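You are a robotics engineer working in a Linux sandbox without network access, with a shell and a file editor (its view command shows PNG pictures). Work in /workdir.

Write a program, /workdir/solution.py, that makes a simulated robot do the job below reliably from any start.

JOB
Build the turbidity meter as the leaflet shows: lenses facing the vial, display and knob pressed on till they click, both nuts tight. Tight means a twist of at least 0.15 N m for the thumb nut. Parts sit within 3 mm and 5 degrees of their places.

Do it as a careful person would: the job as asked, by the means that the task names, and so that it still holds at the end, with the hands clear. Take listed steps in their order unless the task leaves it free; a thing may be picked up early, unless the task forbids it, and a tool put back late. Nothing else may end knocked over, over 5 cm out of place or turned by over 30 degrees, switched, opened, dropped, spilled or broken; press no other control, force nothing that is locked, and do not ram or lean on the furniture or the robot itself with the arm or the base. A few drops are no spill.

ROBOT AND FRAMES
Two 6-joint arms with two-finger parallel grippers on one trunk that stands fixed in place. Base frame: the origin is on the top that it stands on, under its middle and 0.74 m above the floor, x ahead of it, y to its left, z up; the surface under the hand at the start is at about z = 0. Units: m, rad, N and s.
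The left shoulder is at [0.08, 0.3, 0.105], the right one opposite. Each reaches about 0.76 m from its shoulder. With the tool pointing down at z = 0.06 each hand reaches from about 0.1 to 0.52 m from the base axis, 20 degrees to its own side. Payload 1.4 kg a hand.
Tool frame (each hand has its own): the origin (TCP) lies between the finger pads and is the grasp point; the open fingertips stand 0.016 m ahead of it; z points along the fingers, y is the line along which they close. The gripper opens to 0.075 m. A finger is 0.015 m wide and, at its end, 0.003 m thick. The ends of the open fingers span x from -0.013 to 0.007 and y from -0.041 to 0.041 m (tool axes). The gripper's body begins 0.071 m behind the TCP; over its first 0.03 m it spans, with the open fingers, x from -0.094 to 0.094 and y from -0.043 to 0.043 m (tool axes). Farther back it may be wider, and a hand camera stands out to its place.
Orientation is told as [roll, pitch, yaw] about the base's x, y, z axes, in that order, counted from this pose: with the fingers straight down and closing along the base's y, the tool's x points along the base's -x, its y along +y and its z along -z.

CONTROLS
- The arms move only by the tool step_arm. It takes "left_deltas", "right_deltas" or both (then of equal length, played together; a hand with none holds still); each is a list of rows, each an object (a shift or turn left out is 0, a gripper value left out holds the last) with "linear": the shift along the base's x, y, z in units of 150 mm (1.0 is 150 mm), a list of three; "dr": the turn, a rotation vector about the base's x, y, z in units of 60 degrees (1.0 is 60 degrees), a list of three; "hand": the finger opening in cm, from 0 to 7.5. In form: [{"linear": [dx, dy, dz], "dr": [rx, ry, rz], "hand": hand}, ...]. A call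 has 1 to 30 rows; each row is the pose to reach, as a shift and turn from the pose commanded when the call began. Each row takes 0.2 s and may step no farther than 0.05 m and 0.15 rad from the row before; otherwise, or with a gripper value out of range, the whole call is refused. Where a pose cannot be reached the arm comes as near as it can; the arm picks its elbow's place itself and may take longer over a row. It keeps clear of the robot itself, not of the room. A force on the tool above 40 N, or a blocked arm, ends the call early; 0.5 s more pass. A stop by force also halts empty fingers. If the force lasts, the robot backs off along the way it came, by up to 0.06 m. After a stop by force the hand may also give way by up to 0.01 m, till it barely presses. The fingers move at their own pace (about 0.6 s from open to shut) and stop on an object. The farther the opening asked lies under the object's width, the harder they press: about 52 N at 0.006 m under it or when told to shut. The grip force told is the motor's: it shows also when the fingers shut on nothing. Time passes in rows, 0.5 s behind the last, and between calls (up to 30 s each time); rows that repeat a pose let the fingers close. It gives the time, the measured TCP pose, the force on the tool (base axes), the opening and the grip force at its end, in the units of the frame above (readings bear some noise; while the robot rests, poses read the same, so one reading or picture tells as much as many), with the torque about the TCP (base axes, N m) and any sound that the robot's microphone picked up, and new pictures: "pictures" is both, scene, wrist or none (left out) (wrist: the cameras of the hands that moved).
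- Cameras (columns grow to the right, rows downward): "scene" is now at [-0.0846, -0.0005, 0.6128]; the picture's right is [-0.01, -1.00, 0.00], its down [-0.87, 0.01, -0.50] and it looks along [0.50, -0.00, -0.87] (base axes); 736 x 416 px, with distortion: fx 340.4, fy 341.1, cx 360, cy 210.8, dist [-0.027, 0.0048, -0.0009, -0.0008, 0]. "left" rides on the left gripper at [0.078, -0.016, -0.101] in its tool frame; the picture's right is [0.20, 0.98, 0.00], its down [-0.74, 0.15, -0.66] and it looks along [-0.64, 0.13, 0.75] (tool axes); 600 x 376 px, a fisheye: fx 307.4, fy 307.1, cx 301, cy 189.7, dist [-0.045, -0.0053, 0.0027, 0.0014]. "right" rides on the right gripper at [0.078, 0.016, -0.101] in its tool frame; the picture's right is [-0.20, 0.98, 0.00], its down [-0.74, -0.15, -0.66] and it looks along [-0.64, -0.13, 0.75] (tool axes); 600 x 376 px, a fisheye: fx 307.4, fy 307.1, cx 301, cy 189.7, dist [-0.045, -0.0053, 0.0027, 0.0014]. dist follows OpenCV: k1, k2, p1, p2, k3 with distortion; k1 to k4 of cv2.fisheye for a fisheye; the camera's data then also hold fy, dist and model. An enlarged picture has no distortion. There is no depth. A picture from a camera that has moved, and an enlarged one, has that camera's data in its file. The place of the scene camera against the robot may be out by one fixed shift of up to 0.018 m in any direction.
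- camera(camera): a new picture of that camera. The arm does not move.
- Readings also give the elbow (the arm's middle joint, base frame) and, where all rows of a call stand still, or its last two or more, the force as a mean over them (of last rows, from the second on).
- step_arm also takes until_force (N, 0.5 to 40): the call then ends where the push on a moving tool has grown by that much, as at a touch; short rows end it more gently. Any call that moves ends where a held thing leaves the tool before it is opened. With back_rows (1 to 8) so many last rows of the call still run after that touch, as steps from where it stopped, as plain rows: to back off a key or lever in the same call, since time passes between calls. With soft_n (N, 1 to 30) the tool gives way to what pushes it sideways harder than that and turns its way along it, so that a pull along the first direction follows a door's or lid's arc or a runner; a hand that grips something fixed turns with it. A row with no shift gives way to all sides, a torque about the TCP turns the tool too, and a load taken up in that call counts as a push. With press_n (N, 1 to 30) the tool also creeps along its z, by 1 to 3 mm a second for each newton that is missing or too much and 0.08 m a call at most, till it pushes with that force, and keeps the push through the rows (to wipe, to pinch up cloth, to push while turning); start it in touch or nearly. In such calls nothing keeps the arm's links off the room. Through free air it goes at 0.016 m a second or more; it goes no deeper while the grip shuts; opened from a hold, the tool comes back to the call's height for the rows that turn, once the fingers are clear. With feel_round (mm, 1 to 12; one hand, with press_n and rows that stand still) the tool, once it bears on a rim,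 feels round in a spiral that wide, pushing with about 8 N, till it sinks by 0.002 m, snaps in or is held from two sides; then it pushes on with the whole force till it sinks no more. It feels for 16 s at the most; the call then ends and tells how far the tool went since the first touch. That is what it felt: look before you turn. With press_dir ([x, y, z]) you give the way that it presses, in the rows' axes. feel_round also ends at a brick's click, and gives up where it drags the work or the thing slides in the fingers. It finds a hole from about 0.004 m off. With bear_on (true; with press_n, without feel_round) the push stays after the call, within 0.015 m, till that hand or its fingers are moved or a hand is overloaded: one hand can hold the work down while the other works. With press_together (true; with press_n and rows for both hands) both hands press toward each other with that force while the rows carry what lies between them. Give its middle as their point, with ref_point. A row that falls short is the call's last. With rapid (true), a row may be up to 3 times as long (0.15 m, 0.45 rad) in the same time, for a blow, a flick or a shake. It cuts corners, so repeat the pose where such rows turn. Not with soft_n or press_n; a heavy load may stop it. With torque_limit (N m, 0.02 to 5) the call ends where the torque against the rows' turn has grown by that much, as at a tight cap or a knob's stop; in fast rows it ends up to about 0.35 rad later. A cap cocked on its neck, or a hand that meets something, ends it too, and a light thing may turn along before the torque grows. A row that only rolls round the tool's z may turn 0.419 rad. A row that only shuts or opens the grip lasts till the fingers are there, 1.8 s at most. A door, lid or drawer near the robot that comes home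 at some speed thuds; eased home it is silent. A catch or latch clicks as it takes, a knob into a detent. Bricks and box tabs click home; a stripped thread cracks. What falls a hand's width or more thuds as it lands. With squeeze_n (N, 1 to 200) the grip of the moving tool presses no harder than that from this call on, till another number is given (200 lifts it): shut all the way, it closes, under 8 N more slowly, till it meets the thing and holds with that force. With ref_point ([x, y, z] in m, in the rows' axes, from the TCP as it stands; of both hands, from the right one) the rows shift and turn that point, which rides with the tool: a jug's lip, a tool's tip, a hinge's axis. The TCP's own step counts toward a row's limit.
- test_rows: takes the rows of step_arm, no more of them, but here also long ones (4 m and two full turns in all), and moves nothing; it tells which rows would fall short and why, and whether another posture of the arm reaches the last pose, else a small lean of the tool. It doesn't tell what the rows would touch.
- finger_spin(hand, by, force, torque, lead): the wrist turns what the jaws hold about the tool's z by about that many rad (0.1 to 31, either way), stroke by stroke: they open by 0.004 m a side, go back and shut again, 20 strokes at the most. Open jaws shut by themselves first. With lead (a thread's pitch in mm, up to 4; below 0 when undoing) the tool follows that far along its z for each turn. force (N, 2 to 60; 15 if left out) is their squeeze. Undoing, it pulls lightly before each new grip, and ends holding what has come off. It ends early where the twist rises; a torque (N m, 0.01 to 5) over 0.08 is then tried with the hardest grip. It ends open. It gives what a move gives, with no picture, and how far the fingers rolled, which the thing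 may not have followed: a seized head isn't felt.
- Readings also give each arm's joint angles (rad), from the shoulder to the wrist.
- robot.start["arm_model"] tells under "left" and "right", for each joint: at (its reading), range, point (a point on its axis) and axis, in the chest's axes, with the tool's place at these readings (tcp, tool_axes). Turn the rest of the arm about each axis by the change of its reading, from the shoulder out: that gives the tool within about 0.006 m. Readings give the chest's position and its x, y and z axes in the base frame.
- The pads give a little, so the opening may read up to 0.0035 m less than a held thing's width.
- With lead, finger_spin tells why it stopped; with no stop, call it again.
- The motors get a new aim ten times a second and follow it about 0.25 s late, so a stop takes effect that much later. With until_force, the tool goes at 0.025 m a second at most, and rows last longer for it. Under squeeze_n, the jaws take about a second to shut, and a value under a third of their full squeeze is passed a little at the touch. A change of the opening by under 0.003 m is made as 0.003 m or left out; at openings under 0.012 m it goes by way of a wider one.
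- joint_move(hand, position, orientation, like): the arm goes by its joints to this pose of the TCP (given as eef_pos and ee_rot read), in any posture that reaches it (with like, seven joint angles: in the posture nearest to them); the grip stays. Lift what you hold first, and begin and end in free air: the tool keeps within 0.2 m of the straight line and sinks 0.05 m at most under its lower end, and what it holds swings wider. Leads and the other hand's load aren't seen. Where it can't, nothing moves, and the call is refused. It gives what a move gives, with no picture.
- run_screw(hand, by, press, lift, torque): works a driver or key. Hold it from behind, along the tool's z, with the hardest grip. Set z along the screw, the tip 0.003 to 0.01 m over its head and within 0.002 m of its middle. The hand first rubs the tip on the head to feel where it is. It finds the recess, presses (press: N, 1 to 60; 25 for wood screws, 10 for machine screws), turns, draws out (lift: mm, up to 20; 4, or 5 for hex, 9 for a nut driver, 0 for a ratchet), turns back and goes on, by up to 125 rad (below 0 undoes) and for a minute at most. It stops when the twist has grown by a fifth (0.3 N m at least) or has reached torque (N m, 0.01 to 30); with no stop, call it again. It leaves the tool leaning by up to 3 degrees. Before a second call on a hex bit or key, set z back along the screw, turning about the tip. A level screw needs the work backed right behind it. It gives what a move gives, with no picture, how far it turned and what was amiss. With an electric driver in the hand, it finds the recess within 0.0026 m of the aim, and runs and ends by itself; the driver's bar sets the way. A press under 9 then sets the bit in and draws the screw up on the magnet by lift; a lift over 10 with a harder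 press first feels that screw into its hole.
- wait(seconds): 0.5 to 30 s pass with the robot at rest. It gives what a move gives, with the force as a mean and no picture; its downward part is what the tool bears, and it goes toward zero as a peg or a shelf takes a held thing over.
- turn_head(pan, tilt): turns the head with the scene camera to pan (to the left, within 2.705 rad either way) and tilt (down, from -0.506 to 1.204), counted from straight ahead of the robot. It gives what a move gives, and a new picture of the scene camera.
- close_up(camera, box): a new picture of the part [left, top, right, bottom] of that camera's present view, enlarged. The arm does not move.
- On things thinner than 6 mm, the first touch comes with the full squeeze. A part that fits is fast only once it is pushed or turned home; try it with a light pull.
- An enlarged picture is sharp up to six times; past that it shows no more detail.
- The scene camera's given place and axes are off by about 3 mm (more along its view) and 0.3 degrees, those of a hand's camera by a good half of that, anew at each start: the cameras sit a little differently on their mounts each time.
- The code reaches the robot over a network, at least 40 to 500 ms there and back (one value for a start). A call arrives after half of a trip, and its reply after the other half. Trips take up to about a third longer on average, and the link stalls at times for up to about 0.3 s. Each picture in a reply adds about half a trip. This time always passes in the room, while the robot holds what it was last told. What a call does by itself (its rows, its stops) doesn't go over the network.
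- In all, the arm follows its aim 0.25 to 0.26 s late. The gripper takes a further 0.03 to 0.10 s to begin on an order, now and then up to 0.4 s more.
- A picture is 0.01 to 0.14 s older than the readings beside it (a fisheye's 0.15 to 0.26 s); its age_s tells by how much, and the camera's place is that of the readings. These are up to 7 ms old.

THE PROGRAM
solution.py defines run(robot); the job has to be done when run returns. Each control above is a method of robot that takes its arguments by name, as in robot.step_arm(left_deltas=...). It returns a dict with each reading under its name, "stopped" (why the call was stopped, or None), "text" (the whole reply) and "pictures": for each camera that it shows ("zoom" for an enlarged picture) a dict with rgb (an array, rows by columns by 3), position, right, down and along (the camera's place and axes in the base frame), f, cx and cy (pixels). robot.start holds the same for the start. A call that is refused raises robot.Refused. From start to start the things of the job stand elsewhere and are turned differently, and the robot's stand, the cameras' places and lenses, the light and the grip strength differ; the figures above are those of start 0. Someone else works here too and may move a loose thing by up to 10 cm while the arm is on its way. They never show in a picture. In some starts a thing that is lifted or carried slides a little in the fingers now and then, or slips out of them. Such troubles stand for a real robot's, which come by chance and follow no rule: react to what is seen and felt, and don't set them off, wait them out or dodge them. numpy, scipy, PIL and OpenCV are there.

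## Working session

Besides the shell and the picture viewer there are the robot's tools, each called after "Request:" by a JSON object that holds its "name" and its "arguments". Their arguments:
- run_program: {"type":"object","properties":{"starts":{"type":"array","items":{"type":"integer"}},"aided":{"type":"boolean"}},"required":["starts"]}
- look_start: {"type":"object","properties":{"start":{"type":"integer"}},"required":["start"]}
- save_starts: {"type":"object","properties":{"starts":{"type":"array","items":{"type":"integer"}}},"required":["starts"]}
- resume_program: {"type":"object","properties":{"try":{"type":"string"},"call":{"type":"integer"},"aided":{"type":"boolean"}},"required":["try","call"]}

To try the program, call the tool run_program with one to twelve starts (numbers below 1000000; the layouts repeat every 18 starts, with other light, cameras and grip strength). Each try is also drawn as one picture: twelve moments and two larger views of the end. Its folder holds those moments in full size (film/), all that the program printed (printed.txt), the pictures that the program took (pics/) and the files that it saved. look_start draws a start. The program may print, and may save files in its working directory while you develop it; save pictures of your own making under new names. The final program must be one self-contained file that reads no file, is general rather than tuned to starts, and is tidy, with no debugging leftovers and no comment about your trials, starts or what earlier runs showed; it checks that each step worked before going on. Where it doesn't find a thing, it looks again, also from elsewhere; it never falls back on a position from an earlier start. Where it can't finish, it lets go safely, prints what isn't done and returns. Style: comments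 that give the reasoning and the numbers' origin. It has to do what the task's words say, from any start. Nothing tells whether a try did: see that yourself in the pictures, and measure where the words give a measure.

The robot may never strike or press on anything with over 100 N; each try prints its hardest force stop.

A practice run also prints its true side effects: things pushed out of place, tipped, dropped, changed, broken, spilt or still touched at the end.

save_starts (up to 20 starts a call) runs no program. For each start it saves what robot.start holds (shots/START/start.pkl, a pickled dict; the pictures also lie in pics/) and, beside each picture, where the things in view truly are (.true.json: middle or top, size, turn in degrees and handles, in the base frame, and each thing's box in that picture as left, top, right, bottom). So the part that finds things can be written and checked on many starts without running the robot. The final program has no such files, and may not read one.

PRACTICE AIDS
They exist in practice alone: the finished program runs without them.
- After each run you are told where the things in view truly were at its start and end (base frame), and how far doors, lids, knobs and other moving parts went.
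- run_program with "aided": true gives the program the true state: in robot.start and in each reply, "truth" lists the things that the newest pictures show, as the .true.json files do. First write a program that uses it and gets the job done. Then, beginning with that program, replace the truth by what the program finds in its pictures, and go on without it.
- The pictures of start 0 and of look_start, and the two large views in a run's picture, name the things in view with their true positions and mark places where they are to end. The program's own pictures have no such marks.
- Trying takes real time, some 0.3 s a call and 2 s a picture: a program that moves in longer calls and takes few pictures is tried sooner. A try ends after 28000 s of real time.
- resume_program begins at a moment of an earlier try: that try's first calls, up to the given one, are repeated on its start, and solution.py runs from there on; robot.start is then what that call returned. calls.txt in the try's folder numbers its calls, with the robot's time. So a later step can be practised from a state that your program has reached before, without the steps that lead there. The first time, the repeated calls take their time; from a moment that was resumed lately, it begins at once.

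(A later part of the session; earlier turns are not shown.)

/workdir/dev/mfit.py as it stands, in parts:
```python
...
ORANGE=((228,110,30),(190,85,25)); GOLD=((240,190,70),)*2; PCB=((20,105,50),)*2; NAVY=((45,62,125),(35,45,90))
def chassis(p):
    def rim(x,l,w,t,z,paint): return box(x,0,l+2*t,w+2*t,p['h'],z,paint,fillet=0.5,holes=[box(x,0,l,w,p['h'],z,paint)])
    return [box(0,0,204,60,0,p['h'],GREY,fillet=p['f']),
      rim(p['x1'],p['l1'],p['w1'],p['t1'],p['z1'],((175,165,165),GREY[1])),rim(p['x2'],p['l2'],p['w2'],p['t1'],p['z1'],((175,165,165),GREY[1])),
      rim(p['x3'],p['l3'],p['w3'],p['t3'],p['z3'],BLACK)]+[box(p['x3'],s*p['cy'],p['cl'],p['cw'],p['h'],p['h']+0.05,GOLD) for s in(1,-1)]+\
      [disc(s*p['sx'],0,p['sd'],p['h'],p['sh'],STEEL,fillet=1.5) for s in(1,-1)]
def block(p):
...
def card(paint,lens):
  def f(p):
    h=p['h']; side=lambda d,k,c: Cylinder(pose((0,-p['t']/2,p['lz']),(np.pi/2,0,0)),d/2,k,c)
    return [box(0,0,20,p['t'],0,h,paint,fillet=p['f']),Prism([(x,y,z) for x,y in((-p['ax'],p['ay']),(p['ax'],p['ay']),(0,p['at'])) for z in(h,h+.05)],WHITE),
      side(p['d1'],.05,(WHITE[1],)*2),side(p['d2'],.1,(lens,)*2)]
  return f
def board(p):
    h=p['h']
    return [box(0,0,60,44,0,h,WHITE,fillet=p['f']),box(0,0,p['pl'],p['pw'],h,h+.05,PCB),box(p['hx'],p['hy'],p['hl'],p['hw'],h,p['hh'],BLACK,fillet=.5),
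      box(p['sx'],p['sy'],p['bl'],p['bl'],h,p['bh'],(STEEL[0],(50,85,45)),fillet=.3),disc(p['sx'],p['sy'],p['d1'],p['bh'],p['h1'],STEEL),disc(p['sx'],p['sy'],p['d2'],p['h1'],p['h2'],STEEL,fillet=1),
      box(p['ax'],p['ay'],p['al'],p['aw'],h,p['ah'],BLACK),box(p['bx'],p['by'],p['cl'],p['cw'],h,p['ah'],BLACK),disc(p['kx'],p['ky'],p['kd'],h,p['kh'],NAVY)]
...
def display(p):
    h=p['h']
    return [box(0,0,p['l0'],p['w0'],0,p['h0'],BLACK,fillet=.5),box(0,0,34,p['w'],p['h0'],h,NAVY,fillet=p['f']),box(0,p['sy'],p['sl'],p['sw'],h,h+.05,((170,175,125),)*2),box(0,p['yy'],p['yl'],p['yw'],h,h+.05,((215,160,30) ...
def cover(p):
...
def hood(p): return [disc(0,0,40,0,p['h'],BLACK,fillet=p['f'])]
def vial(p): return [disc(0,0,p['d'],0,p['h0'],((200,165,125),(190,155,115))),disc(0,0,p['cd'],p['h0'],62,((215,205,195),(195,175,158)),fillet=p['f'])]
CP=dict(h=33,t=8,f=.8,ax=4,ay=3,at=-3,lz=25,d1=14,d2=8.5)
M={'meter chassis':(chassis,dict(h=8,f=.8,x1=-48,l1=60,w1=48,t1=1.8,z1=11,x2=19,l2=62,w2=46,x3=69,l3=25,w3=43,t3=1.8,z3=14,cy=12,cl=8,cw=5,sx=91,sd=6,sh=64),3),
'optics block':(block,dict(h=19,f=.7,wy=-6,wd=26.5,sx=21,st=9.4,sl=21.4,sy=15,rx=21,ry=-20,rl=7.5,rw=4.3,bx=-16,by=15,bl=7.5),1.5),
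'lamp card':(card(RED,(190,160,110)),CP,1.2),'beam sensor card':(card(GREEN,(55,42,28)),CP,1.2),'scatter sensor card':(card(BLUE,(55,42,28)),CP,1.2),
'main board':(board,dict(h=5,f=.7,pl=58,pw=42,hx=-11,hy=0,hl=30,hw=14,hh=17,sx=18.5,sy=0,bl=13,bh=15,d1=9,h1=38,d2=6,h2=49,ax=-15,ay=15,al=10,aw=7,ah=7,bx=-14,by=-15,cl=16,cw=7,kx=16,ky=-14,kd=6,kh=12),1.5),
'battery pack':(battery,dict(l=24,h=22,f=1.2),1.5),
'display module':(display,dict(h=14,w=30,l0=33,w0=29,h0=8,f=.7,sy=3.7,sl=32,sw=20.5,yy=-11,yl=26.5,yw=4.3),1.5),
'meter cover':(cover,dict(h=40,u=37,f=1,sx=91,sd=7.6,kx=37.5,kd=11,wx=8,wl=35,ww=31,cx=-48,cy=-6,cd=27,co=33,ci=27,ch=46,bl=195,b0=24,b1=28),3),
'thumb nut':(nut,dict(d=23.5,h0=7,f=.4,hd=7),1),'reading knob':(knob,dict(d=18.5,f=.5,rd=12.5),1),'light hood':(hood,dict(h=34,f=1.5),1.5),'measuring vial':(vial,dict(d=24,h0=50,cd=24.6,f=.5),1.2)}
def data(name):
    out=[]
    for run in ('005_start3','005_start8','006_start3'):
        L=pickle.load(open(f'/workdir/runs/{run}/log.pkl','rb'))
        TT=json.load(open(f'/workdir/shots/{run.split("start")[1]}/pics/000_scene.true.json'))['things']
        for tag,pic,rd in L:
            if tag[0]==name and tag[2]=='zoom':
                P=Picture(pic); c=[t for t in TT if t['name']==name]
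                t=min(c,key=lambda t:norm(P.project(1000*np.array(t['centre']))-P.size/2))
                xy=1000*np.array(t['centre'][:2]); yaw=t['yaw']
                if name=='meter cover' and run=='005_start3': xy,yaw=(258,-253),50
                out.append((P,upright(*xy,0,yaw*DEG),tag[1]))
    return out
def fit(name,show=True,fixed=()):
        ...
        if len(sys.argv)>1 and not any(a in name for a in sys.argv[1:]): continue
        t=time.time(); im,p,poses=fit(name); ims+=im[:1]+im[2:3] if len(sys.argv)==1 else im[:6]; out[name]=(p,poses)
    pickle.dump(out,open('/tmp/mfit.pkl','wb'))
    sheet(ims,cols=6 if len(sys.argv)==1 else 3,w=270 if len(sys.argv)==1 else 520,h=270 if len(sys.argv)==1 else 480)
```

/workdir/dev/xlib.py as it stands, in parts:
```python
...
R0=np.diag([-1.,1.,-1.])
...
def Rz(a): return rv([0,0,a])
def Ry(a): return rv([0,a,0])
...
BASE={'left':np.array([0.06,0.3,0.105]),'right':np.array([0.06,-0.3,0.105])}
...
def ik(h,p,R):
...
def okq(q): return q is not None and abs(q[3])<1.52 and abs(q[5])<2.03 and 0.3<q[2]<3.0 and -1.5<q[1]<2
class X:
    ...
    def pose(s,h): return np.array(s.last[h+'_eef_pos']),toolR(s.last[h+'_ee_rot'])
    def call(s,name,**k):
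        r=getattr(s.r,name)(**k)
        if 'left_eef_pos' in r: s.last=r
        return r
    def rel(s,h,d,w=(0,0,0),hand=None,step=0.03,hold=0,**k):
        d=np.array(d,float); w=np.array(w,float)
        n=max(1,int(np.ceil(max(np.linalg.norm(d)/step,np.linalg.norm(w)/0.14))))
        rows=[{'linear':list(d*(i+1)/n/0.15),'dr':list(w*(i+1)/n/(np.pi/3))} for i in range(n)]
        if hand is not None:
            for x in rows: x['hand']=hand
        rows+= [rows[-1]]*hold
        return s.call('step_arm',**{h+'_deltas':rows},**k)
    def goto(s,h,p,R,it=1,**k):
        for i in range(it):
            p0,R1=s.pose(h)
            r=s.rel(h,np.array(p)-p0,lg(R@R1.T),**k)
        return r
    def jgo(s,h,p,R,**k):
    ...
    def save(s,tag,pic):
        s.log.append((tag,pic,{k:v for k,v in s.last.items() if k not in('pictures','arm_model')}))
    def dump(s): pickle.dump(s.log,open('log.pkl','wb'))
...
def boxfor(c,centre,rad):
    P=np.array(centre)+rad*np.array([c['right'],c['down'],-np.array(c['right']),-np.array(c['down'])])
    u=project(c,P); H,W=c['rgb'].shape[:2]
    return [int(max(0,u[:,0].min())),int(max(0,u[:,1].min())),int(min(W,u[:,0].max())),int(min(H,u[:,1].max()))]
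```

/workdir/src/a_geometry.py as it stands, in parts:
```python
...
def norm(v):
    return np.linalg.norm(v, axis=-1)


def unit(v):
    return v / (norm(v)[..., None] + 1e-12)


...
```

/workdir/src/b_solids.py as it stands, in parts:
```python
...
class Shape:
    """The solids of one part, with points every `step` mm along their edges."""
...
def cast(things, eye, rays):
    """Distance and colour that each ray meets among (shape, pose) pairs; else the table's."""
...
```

View /tmp/s.png

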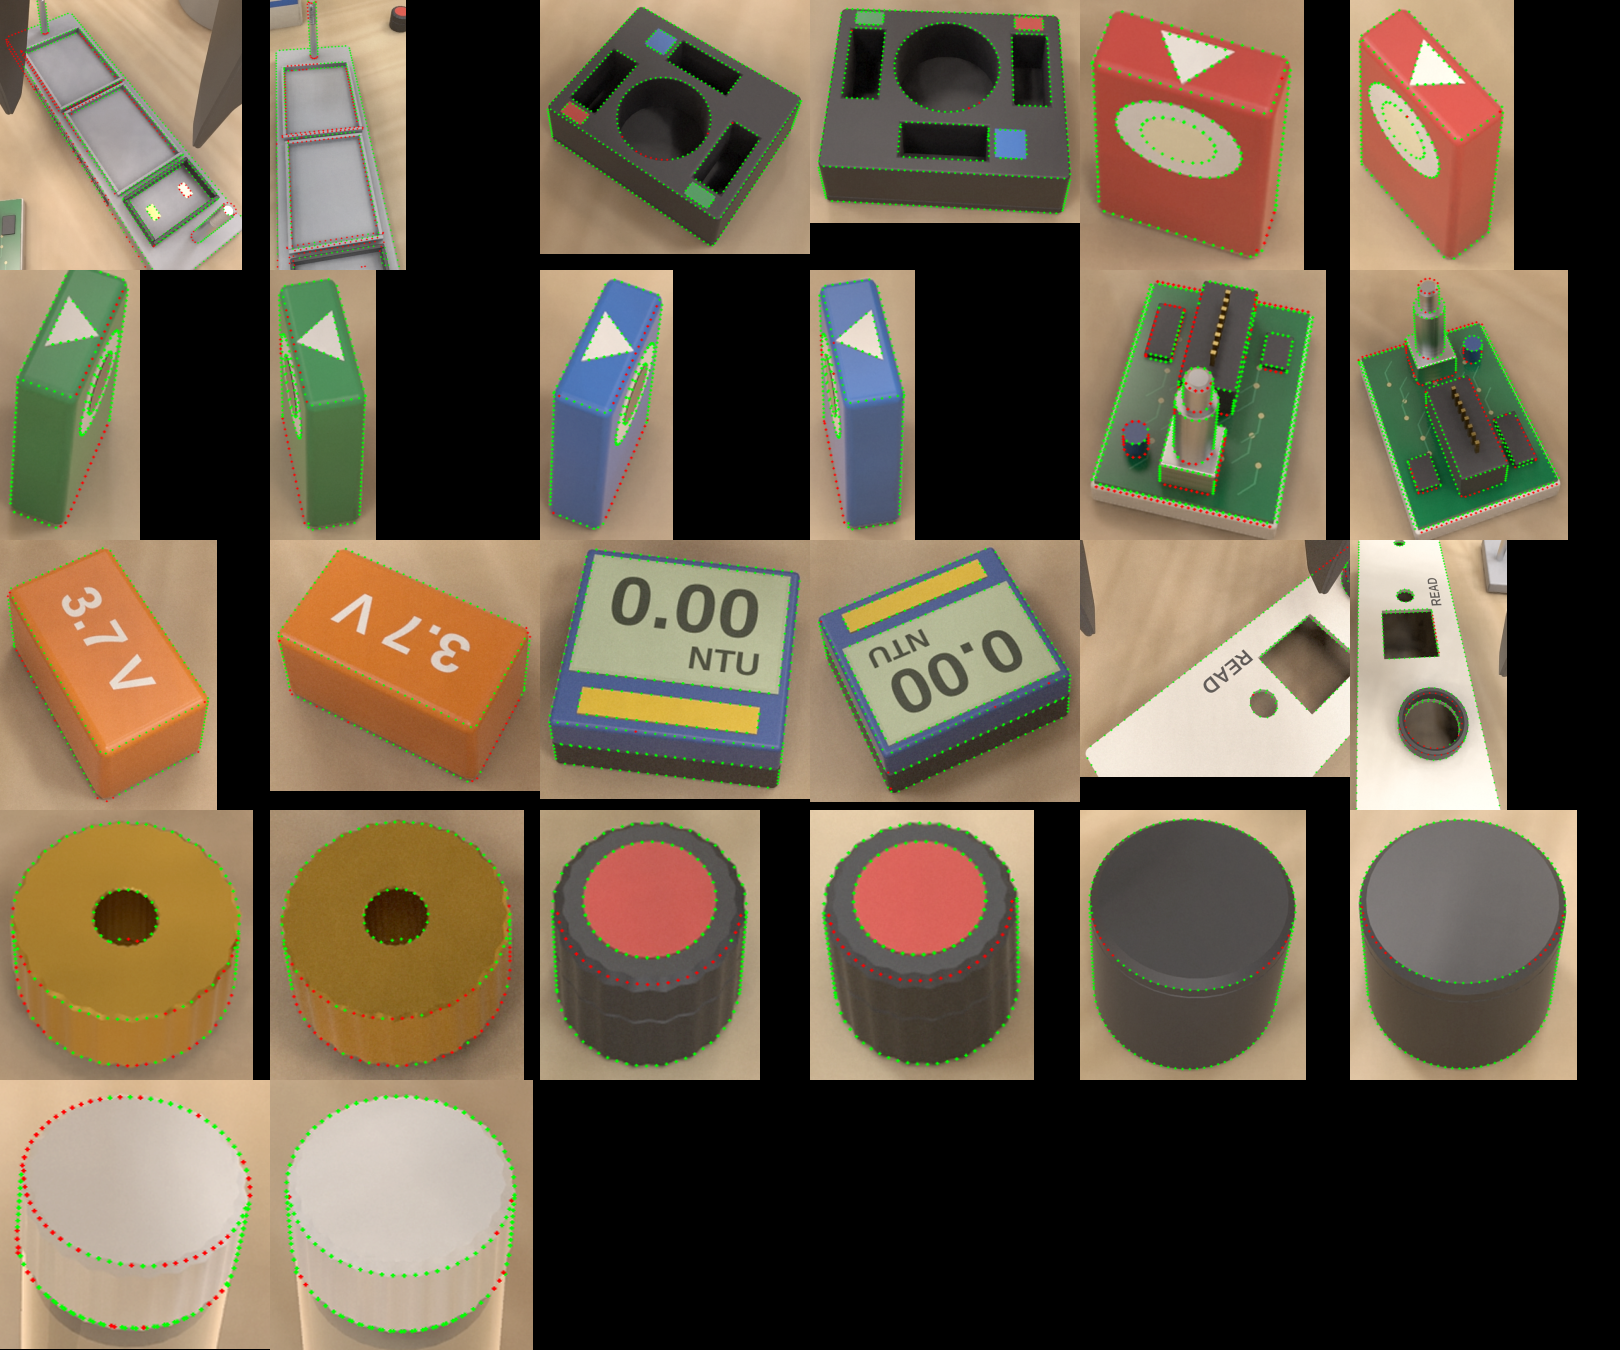

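```bash
cd /workdir/dev && cat > pal.py <<'EOF'
from mfit import *
out=pickle.load(open('/tmp/mfit.pkl','rb'))
for name,(p,poses) in out.items():
    solids=M[name][0](p); res={}
    for (P,_,c),T in poses:
        H,W=P.rgb.shape[:2]; v,u=np.mgrid[0:H:3,0:W:3]
        rays=unit(np.c_[(np.c_[u.ravel(),v.ravel()]-P.centre)/P.f,np.ones(u.size)])@P.T[:3,:3].T
        for i,s in enumerate(solids):
            s.paint=np.array([[i,0,0],[i,1,0]],float)
            for h in s.holes: h.paint=np.array([[i,2,0],[i,2,0]],float)
        d,col=cast([(Shape(solids,5),T)],P.eye,rays); px=P.rgb[v,u].reshape(-1,3).astype(float)
        tab=np.median(px[np.isinf(d)],0); px=(px+DARK)/(tab+DARK)*np.exp(TABLE)-DARK
        for i in range(len(solids)):
            for k in range(3):
                m=np.isfinite(d)&(col[:,0]==i)&(col[:,1]==k)
                if m.sum()>8: res.setdefault((i,k),[]).append(np.median(px[m],0))
    print(name,' '.join(f'{i}{"tsh"[k]}:{tuple(int(x) for x in np.median(v,0))}±{np.std(np.log(np.array(v)+DARK)[:,1]):.1f}'.replace(' ','') for (i,k),v in sorted(res.items())))
EOF
python3 pal.py
```

```text
meter chassis 0t:(161,150,149)±0.0 0s:(112,94,72)±0.1 1t:(163,153,149)±0.1 1s:(105,95,90)±0.2 1h:(80,76,76)±0.1 2t:(156,148,145)±0.0 2s:(104,97,91)±0.1 2h:(85,79,77)±0.1 3t:(72,66,62)±0.1 3s:(44,39,37)±0.1 3h:(36,32,30)±0.3 4t:(228,192,90)±0.3 5t:(218,172,67)±0.3 6t:(189,155,117)±0.5 6s:(106,98,89)±0.3 7t:(172,159,149)±0.5 7s:(117,108,101)±0.3
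optics block 0t:(69,64,62)±0.1 0s:(54,44,37)±0.1 0h:(18,16,14)±0.0 1t:(214,69,58)±0.1 2t:(76,156,87)±0.1 3t:(66,115,184)±0.1
lamp card 0t:(219,71,60)±0.1 0s:(166,65,46)±0.1 1t:(264,254,239)±0.1 2t:(197,173,151)±0.1 2s:(205,151,136)±0.0 3t:(207,180,135)±0.1
beam sensor card 0t:(73,149,85)±0.1 0s:(62,100,50)±0.1 1t:(240,234,215)±0.1 2t:(210,185,157)±0.1 2s:(165,156,127)±0.1 3t:(140,109,78)±0.4
scatter sensor card 0t:(62,107,177)±0.0 0s:(63,76,111)±0.1 1t:(253,234,216)±0.1 2t:(197,169,145)±0.1 2s:(163,148,144)±0.1 3t:(82,65,48)±0.4
main board 0t:(201,186,162)±0.0 0s:(155,137,124)±0.1 1t:(42,94,54)±0.1 2t:(60,55,52)±0.1 2s:(26,32,24)±0.2 3t:(157,144,128)±0.1 3s:(28,72,35)±0.1 4t:(153,139,127)±0.1 4s:(97,95,70)±0.1 5t:(157,139,124)±0.2 5s:(133,111,88)±0.0 6t:(61,56,55)±0.1 6s:(28,44,28)±0.1 7t:(60,56,53)±0.1 7s:(22,28,19)±0.2 8t:(70,84,130)±0.1 8s:(20,37,47)±0.1
battery pack 0t:(247,126,46)±0.1 0s:(179,95,45)±0.1
display module 0s:(53,45,37)±0.1 1t:(71,90,141)±0.1 1s:(67,66,86)±0.1 2t:(191,196,150)±0.0 2s:(130,139,122)±0.1 3t:(246,195,60)±0.0 3s:(130,112,86)±0.0
meter cover 0t:(261,240,219)±0.1 0s:(180,156,134)±0.1 0h:(135,120,102)±0.1 1t:(76,65,53)±0.2 1s:(164,140,117)±0.1 2t:(62,57,55)±0.2 2s:(50,45,39)±0.2 2h:(29,25,22)±0.2 3t:(150,143,157)±0.0 3s:(112,108,143)±0.0
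thumb nut 0t:(167,116,33)±0.1 0s:(155,98,32)±0.1 0h:(55,27,2)±0.1 1t:(70,38,4)±0.1 1s:(94,60,18)±0.0
reading knob 0t:(66,60,57)±0.1 0s:(50,40,32)±0.1 1t:(205,67,57)±0.1
light hood 0t:(59,55,53)±0.1 0s:(52,42,33)±0.1
measuring vial 0s:(164,135,101)±0.1 1t:(233,219,204)±0.1 1s:(212,186,162)±0.1
```

```bash
cd /workdir/dev && python3 - <<'EOF'
s=open('mfit.py').read()
a=s.index('BLACK=('); b=s.index('def chassis')
s=s[:a]+'''BLACK=((64,59,57),(44,38,33)); PIT=((18,16,14),)*2; WHITE=((250,234,215),(180,156,134))
RED=((215,70,58),(166,60,45)); GREEN=((73,150,85),(58,100,50)); BLUE=((64,110,180),(58,74,115))
GREY=((160,150,148),(100,92,88)); STEEL=((165,148,130),(110,102,90)); BRASS=((167,116,33),(150,95,30))
ORANGE=((245,126,46),(180,95,45)); GOLD=((235,190,65),)*2; PCB=((42,94,54),)*2; NAVY=((70,88,140),(62,64,92))
'''+s[b:]
s=s.replace("((175,165,165),GREY[1])","GREY").replace("(WHITE[1],)*2),side","((200,175,152),)*2),side").replace("(190,160,110)","(207,180,125)").replace("(55,42,28)","(80,64,48)")
s=s.replace("box(0,0,60,44,0,h,WHITE,","box(0,0,60,44,0,h,((215,200,178),(190,172,158)),").replace("(50,85,45)","(28,72,35)").replace("(170,175,125)","(191,196,150)").replace("((215,160,30),)*2","GOLD")
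s=s.replace("((200,165,125),(190,155,115))","((170,140,105),)*2").replace("((215,205,195),(195,175,158))","((233,219,204),(212,186,162))")
s=s.replace("for s in(1,-1)]\ndef block","for s in(1,-1)]+[box(p['lx'],-30,p['ll'],.1,p['la'],p['lb'],((40,36,34),)*2)]\ndef block")
s=s.replace("dict(h=8,f=.8,x1=-48,l1=60,w1=48,t1=1.8,z1=11,x2=19,l2=62,w2=46,x3=69,l3=25,w3=43,t3=1.8,z3=14,","dict(lx=0,ll=100,la=2,lb=9,h=11,f=.8,x1=-48,l1=59,w1=47,t1=2,z1=16,x2=18,l2=61,w2=45,x3=68,l3=25,w3=43,t3=2,z3=18,")
s=s.replace("dict(h=5,f=.7,pl=58,pw=42,hx=-11,hy=0,hl=30,hw=14,hh=17,sx=18.5,sy=0,bl=13,bh=15,d1=9,h1=38,d2=6,h2=49,ax=-15,ay=15,al=10,aw=7,ah=7,bx=-14,by=-15,cl=16,cw=7,kx=16,ky=-14,kd=6,kh=12)","dict(h=7,f=.7,pl=58.5,pw=42.5,hx=-10,hy=0,hl=30,hw=14,hh=19.5,sx=19.5,sy=0,bl=13,bh=17.5,d1=9,h1=39,d2=6,h2=49,ax=-15,ay=14.5,al=10,aw=7,ah=9,bx=-14,by=-14.5,cl=16,cw=7,kx=18,ky=-14,kd=6,kh=14)")
s=s.replace("f=.8,ax=4,ay=3,at=-3,lz=25","f=1.2,ax=4,ay=2.3,at=-3.3,lz=23").replace("dict(l=24,h=22,f=1.2)","dict(l=24,h=22,f=1.5)").replace("dict(h=40,u=37,","dict(h=39,u=36,")
s=s.replace("im,p,poses=fit(name)","im,p,poses=fit(name,fixed=FIX.get(name,()))").replace("def data(","FIX={'meter chassis':('sh',),'main board':('h2',),'battery pack':('h',),'display module':('h',),'meter cover':('ch',),'light hood':('h',),'thumb nut':('d',),'measuring vial':('cd',),'optics block':('h',),'lamp card':('h',),'beam sensor card':('h',),'scatter sensor card':('h',)}\ndef data(").replace("cd=24.6","cd=24.8")
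open('mfit.py','w').write(s)
EOF
python3 mfit.py; python3 mfit.py chassis >/dev/null
```

```text
meter chassis 9 / 9 q [0.67 0.63 0.68 0.7  0.55 0.68 0.72 0.77 0.8 ]
    lx=-0.20?, ll=100.21?, la=6.11?, lb=14.88?, h=15.97, f=0.93, x1=-47.98, l1=59.29, w1=47.36, t1=2.12, z1=20.59, x2=18.10, l2=60.77, w2=45.06, x3=68.03, l3=25.31, w3=43.31, t3=1.79, z3=23.28, cy=12.01, cl=8.09, cw=5.02, sx=91.04, sd=5.94
optics block 7 / 7 q [0.91 0.88 0.89 0.85 0.83 0.93 0.94]
    f=0.58, wy=-5.99, wd=26.58, sx=21.09, st=9.09, sl=21.17, sy=15.04, rx=21.07, ry=-19.89, rl=7.33, rw=4.12, bx=-15.65, by=15.02, bl=7.23
lamp card 4 / 4 q [0.87 0.9  0.93 0.95]
    t=8.17, f=1.68, ax=4.05, ay=2.19, at=-3.36, lz=22.99, d1=14.07, d2=8.50?
beam sensor card 7 / 7 q [0.8  0.93 0.78 0.8  0.93 0.82 0.96]
    t=8.07, f=1.43, ax=4.14, ay=2.36, at=-3.28, lz=22.84, d1=14.10, d2=8.44
scatter sensor card 7 / 7 q [0.77 0.91 0.76 0.76 0.83 0.88 0.91]
    t=8.11, f=1.65, ax=4.09, ay=2.26, at=-3.34, lz=22.86, d1=14.04, d2=8.37
main board 7 / 7 q [0.76 0.79 0.79 0.7  0.76 0.79 0.77]
    h=8.76, f=0.74, pl=58.57, pw=42.48, hx=-9.99, hy=-0.08, hl=29.95, hw=13.89, hh=21.21, sx=19.55, sy=-0.04, bl=12.85, bh=19.26, d1=9.16, h1=40.65, d2=6.05, ax=-14.98, ay=14.56, al=9.77, aw=6.86, ah=11.18, bx=-14.03, by=-14.53, cl=15.81, cw=6.79, kx=17.99, ky=-14.03, kd=5.91, kh=16.09
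battery pack 7 / 7 q [0.78 0.7  0.72 0.74 0.68 0.75 0.79]
    l=23.85, f=1.38?
display module 7 / 7 q [0.94 0.94 0.95 0.96 0.93 0.95 0.95]
    w=30.05, l0=33.84, w0=29.79, h0=6.65, f=0.96, sy=3.48, sl=31.11, sw=20.14, yy=-11.05, yl=26.16, yw=4.16
meter cover 7 / 8 q [0.88 0.9  0.85 0.83 0.83 0.85 0.92]
    h=39.32, u=36.50, f=0.37, sx=90.98, sd=7.72, kx=37.46, kd=11.18, wx=7.99, wl=35.04, ww=30.97, cx=-48.05, cy=-6.04, cd=26.84, co=33.00, ci=26.82, bl=195.00?, b0=23.48?, b1=30.47?
thumb nut 12 / 12 q [0.7  0.72 0.67 0.75 0.77 0.76 0.74 0.7  0.7  0.75 0.79 0.84]
    h0=7.71, f=0.11, hd=6.65
reading knob 4 / 4 q [0.81 0.79 0.8  0.83]
    d=18.46, f=1.65, rd=12.57
light hood 4 / 4 q [0.8  0.77 0.82 0.89]
    f=1.58
measuring vial 7 / 7 q [0.55 0.82 0.82 0.71 0.84 0.65 0.85]
    d=24.23, h0=51.01, f=0.72
```

View /tmp/s.png

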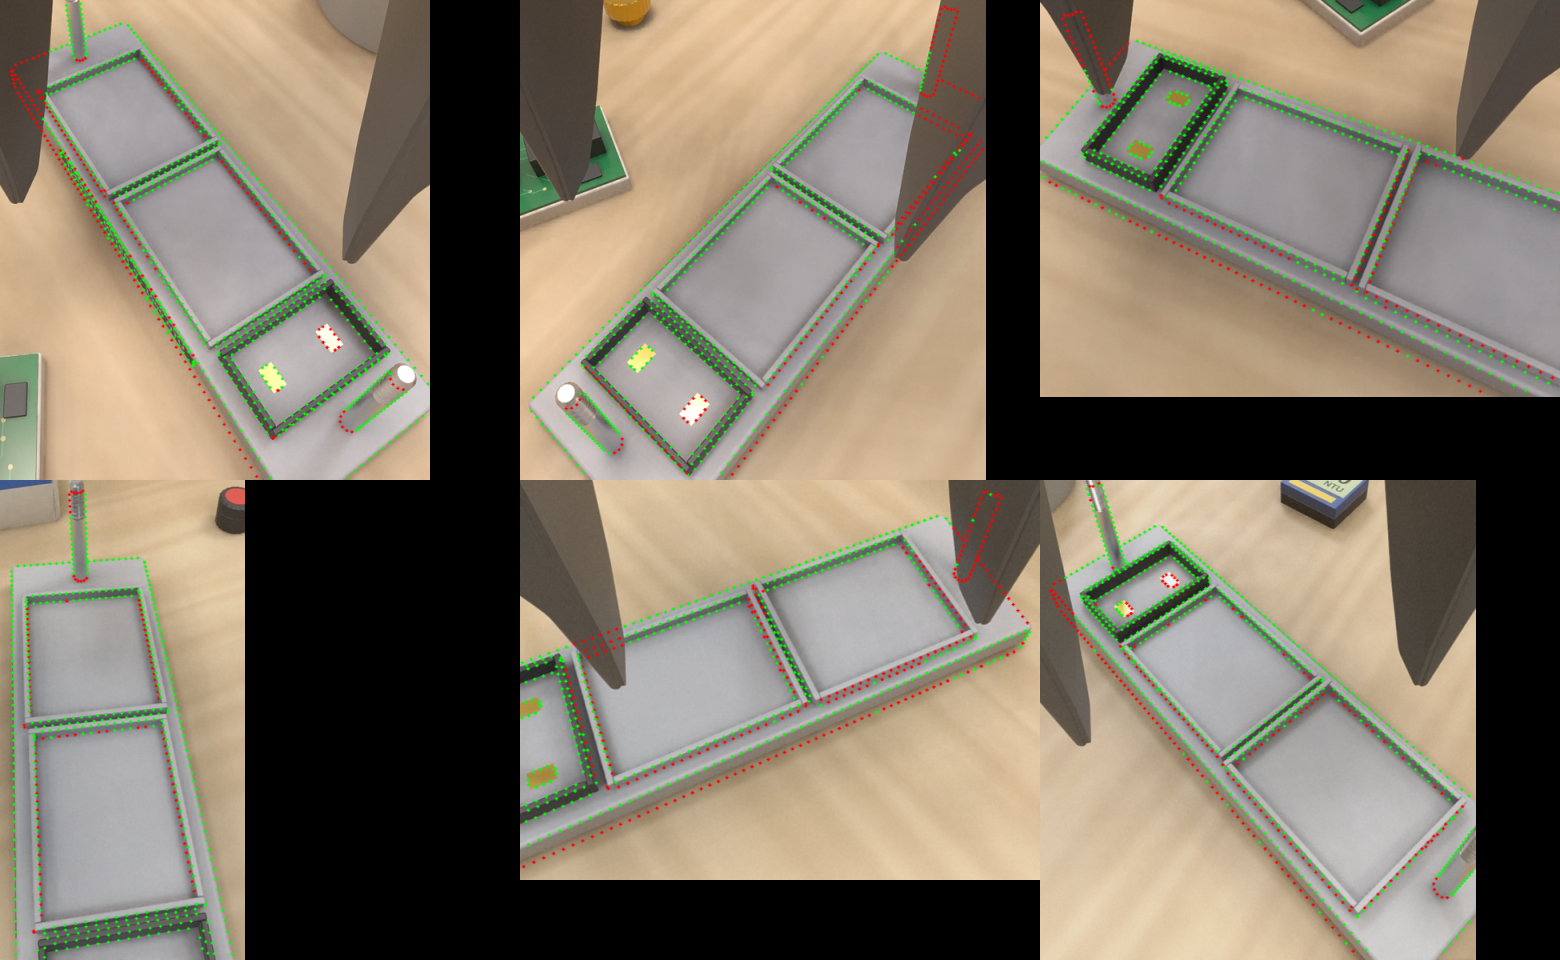

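```bash
cd /workdir && cat dev/xlib.py > solution.py; cat >> solution.py <<'EOF'
def run(robot):
    x=X(robot); rng=np.random.default_rng(0)
    r=x.call('turn_head',pan=0,tilt=1.0); T=r['truth']
    home={h:x.pose(h) for h in BASE}
    for h,sg in (('left',1),('right',-1)):
        n=0
        while n<26:
            p=np.array([rng.uniform(.12,.44),sg*rng.uniform(-.12,.3),rng.uniform(0.095,0.13)])
            th=np.arctan2(*(p-BASE[h])[1::-1]); R=Rz(th+rng.uniform(-2,2))@Ry(rng.normal()*0.05)@R0
            if not okq(ik(h,p,R)) or np.hypot(*p[:2])<0.17 or np.hypot(*(p-BASE[h])[:2])<0.17: continue
            n+=1
            x.jgo(h,p,R); r=x.rel(h,[0,0,0],pictures='wrist'); x.save(('cal',h,'full',n),r['pictures'][h])
            if n%4==0:
                for d in ([0.004,0,0],[-0.004,0,0],[0,0.004,0],[0,-0.004,0]):
                    x.rel(h,d); r=x.call('camera',camera=h); x.save(('small',h,'full',n),r['pictures'][h])
        x.jgo(h,*home[h])
    r=x.call('turn_head',pan=0,tilt=1.0); T=r['truth']
    for h in BASE:
        for t in T:
            c=np.array(t['centre'])
            if t['name'] not in ('meter chassis','main board','meter cover','thumb nut','display module','measuring vial','reading knob') or (c[1]>0)!=(h=='left'): continue
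            for off in ((-0.08,0.08) if t['size'][0]>0.1 else (0,)):
              cc=c+Rz(np.radians(t['yaw']))@[off,0,0]
              th=np.arctan2(*(cc-BASE[h])[1::-1])
              for rho in (-0.5,0.5):
                R=Rz(th+rho)@Ry(-0.65)@R0
                p=cc-Rz(th+rho)@[0.085,0,0]; p[2]=0.045
                up=p+[0,0,0.08]
                if not okq(ik(h,p,R)) or not okq(ik(h,up,R)): continue
                if any(np.hypot(*(np.array(o['centre'])-p)[:2])<0.06+max(o['size'][:2])/2*0.5 and o['size'][2]>0.025 for o in T if 'leaflet' not in o['name']): p[2]=0.085
                x.jgo(h,up,R); x.goto(h,p,R)
                r=x.call('camera',camera=h); pic=r['pictures'][h]; x.save((t['name'],h,'full',rho),pic)
                r=x.call('close_up',camera=h,box=boxfor(pic,cc,min(0.04,np.linalg.norm(t['size'])/2)+0.015))
                x.save((t['name'],h,'zoom',rho),r['pictures']['zoom'])
                x.goto(h,up,R)
        x.jgo(h,*home[h])
    x.dump()
EOF
```

```text
(no output)
```

Request:
{"name": "run_program", "arguments": {"starts": [2,5,8,13], "aided": true}}

```text
start 2: the program ran to its end; ended at 526 s after 303 calls; force stops 0; side effects: none; picture: runs/007_start2/film.png
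truly, at the start (base frame, m): meter chassis middle [0.252, -0.018, 0.032], turned 22.0 degrees; optics block middle [0.173, 0.249, 0.01], turned 110.0 degrees; lamp card middle [0.36, 0.083, 0.017], turned -115.0 degrees; beam sensor card middle [0.333, 0.127, 0.017], turned -113.0 degrees; scatter sensor card middle [0.354, 0.217, 0.017], turned -108.0 degrees; main board middle [0.245, -0.477, 0.025], turned -4.0 degrees; battery pack middle [0.362, -0.189, 0.011], turned 2.0 degrees; meter cover middle [0.44, -0.002, 0.023], turned -97.0 degrees; measuring vial middle [0.178, 0.116, 0.031], turned -26.0 degrees; light hood middle [0.452, 0.206, 0.017], turned -105.0 degrees; display module middle [0.44, -0.267, 0.007], turned 66.0 degrees; thumb nut middle [0.227, -0.149, 0.009], turned 134.0 degrees; thumb nut middle [0.46, -0.21, 0.009], turned -141.0 degrees; reading knob middle [0.271, -0.184, 0.009], turned 101.0 degrees; knurled rotor nut middle [0.37, -0.555, 0.007], turned 90.0 degrees; rotor plate middle [0.28, -0.57, 0.004], turned -95.0 degrees
truly, at the end (base frame, m): meter chassis middle [0.252, -0.018, 0.032], turned 22.0 degrees; optics block middle [0.173, 0.249, 0.01], turned 110.0 degrees; lamp card middle [0.36, 0.083, 0.017], turned -115.0 degrees; beam sensor card middle [0.333, 0.127, 0.017], turned -113.0 degrees; scatter sensor card middle [0.354, 0.217, 0.017], turned -108.0 degrees; main board middle [0.245, -0.477, 0.025], turned -4.0 degrees; battery pack middle [0.362, -0.189, 0.011], turned 2.0 degrees; meter cover middle [0.44, -0.002, 0.023], turned -97.0 degrees; measuring vial middle [0.178, 0.116, 0.031], turned -26.0 degrees; light hood middle [0.452, 0.206, 0.017], turned -105.0 degrees; display module middle [0.44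, -0.267, 0.007], turned 66.0 degrees; thumb nut middle [0.226, -0.15, 0.009], turned 134.0 degrees; thumb nut middle [0.46, -0.21, 0.009], turned -141.0 degrees; reading knob middle [0.271, -0.184, 0.009], turned 101.0 degrees; knurled rotor nut middle [0.37, -0.555, 0.007], turned 90.0 degrees; rotor plate middle [0.28, -0.57, 0.004], turned -95.0 degrees

start 5: the program ran to its end; ended at 355 s after 313 calls; force stops 0; side effects: none; picture: runs/007_start5/film.png
truly, at the start (base frame, m): meter chassis middle [0.192, 0.017, 0.032], turned -169.0 degrees; optics block middle [0.188, 0.254, 0.01], turned 16.0 degrees; lamp card middle [0.378, 0.191, 0.017], turned -66.0 degrees; beam sensor card middle [0.44, 0.209, 0.017], turned -94.0 degrees; scatter sensor card middle [0.49, 0.191, 0.017], turned -70.0 degrees; main board middle [0.374, -0.236, 0.025], turned 177.0 degrees; battery pack middle [0.28, -0.338, 0.011], turned 142.0 degrees; meter cover middle [0.405, 0.05, 0.023], turned -90.0 degrees; measuring vial middle [0.144, 0.128, 0.031], turned -16.0 degrees; light hood middle [0.31, 0.247, 0.017], turned 106.0 degrees; display module middle [0.306, 0.154, 0.007], turned 15.0 degrees; thumb nut middle [0.342, -0.041, 0.009], turned 52.0 degrees; thumb nut middle [0.392, -0.141, 0.009], turned 19.0 degrees; reading knob middle [0.481, -0.037, 0.009], turned 174.0 degrees; knurled rotor nut middle [0.37, -0.455, 0.007], turned 90.0 degrees; rotor plate middle [0.28, -0.47, 0.004], turned -95.0 degrees
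truly, at the end (base frame, m): meter chassis middle [0.192, 0.017, 0.032], turned -169.0 degrees; optics block middle [0.188, 0.254, 0.01], turned 16.0 degrees; lamp card middle [0.378, 0.191, 0.017], turned -66.0 degrees; beam sensor card middle [0.44, 0.209, 0.017], turned -94.0 degrees; scatter sensor card middle [0.49, 0.191, 0.017], turned -70.0 degrees; main board middle [0.374, -0.236, 0.025], turned 177.0 degrees; battery pack middle [0.28, -0.338, 0.011], turned 142.0 degrees; meter cover middle [0.405, 0.05, 0.023], turned -90.0 degrees; measuring vial middle [0.144, 0.128, 0.031], turned -16.0 degrees; light hood middle [0.31, 0.247, 0.017], turned 106.0 degrees; display module middle [0.306, 0.154, 0.007], turned 15.0 degrees; thumb nut middle [0.342, -0.041, 0.009], turned 52.0 degrees; thumb nut middle [0.392, -0.141, 0.009], turned 19.0 degrees; reading knob middle [0.481, -0.037, 0.009], turned 174.0 degrees; knurled rotor nut middle [0.37, -0.455, 0.007], turned 90.0 degrees; rotor plate middle [0.28, -0.47, 0.004], turned -95.0 degrees

start 8: the program ran to its end; ended at 461 s after 313 calls; force stops 0; side effects: none; picture: runs/007_start8/film.png
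truly, at the start (base frame, m): meter chassis middle [0.201, -0.05, 0.032], turned 162.0 degrees; optics block middle [0.267, 0.132, 0.01], turned 166.0 degrees; lamp card middle [0.475, 0.135, 0.017], turned -76.0 degrees; beam sensor card middle [0.377, 0.275, 0.017], turned -88.0 degrees; scatter sensor card middle [0.23, 0.192, 0.017], turned -56.0 degrees; main board middle [0.368, -0.294, 0.025], turned 154.0 degrees; battery pack middle [0.36, 0.147, 0.011], turned -64.0 degrees; meter cover middle [0.388, 0.006, 0.023], turned -100.0 degrees; measuring vial middle [0.292, 0.301, 0.031], turned -11.0 degrees; light hood middle [0.259, 0.378, 0.017], turned 137.0 degrees; display module middle [0.169, 0.076, 0.007], turned -9.0 degrees; thumb nut middle [0.283, 0.061, 0.009], turned 139.0 degrees; thumb nut middle [0.433, -0.147, 0.009], turned 131.0 degrees; reading knob middle [0.303, -0.171, 0.009], turned 5.0 degrees; knurled rotor nut middle [0.37, -0.455, 0.007], turned 90.0 degrees; rotor plate middle [0.28, -0.47, 0.004], turned -95.0 degrees
truly, at the end (base frame, m): meter chassis middle [0.201, -0.05, 0.032], turned 162.0 degrees; optics block middle [0.267, 0.132, 0.01], turned 166.0 degrees; lamp card middle [0.475, 0.135, 0.017], turned -76.0 degrees; beam sensor card middle [0.377, 0.275, 0.017], turned -88.0 degrees; scatter sensor card middle [0.23, 0.192, 0.017], turned -56.0 degrees; main board middle [0.368, -0.294, 0.025], turned 154.0 degrees; battery pack middle [0.36, 0.147, 0.011], turned -64.0 degrees; meter cover middle [0.388, 0.006, 0.023], turned -100.0 degrees; measuring vial middle [0.292, 0.301, 0.031], turned -11.0 degrees; light hood middle [0.259, 0.378, 0.017], turned 137.0 degrees; display module middle [0.169, 0.076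, 0.007], turned -9.0 degrees; thumb nut middle [0.283, 0.061, 0.009], turned 139.0 degrees; thumb nut middle [0.433, -0.147, 0.009], turned 131.0 degrees; reading knob middle [0.303, -0.171, 0.009], turned 5.0 degrees; knurled rotor nut middle [0.37, -0.455, 0.007], turned 90.0 degrees; rotor plate middle [0.28, -0.47, 0.004], turned -95.0 degrees

start 13: the program ran to its end; ended at 440 s after 303 calls; force stops 0; side effects: none; picture: runs/007_start13/film.png
truly, at the start (base frame, m): meter chassis middle [0.275, 0.079, 0.032], turned -8.0 degrees; optics block middle [0.245, 0.362, 0.01], turned -139.0 degrees; lamp card middle [0.365, 0.173, 0.017], turned -65.0 degrees; beam sensor card middle [0.424, 0.266, 0.017], turned -115.0 degrees; scatter sensor card middle [0.31, 0.237, 0.017], turned -71.0 degrees; main board middle [0.388, -0.295, 0.025], turned 56.0 degrees; battery pack middle [0.182, -0.102, 0.011], turned 168.0 degrees; meter cover middle [0.451, 0.029, 0.023], turned 80.0 degrees; measuring vial middle [0.325, 0.162, 0.031], turned -75.0 degrees; light hood middle [0.445, 0.176, 0.017], turned -103.0 degrees; display module middle [0.187, -0.251, 0.007], turned -76.0 degrees; thumb nut middle [0.403, -0.141, 0.009], turned 18.0 degrees; thumb nut middle [0.353, -0.099, 0.009], turned -74.0 degrees; reading knob middle [0.47, -0.239, 0.009], turned -147.0 degrees; knurled rotor nut middle [0.37, -0.455, 0.007], turned 90.0 degrees; rotor plate middle [0.28, -0.47, 0.004], turned -95.0 degrees
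truly, at the end (base frame, m): meter chassis middle [0.275, 0.079, 0.032], turned -8.0 degrees; optics block middle [0.245, 0.362, 0.01], turned -139.0 degrees; lamp card middle [0.365, 0.173, 0.017], turned -65.0 degrees; beam sensor card middle [0.424, 0.266, 0.017], turned -115.0 degrees; scatter sensor card middle [0.31, 0.237, 0.017], turned -71.0 degrees; main board middle [0.388, -0.295, 0.025], turned 56.0 degrees; battery pack middle [0.182, -0.102, 0.011], turned 168.0 degrees; meter cover middle [0.451, 0.029, 0.023], turned 80.0 degrees; measuring vial middle [0.325, 0.162, 0.031], turned -75.0 degrees; light hood middle [0.445, 0.176, 0.017], turned -103.0 degrees; display module middle [0.187, -0.251, 0.007], turned -76.0 degrees; thumb nut middle [0.403, -0.141, 0.009], turned 18.0 degrees; thumb nut middle [0.353, -0.099, 0.009], turned -74.0 degrees; reading knob middle [0.47, -0.239, 0.009], turned -147.0 degrees; knurled rotor nut middle [0.37, -0.455, 0.007], turned 90.0 degrees; rotor plate middle [0.28, -0.47, 0.004], turned -95.0 degrees
```

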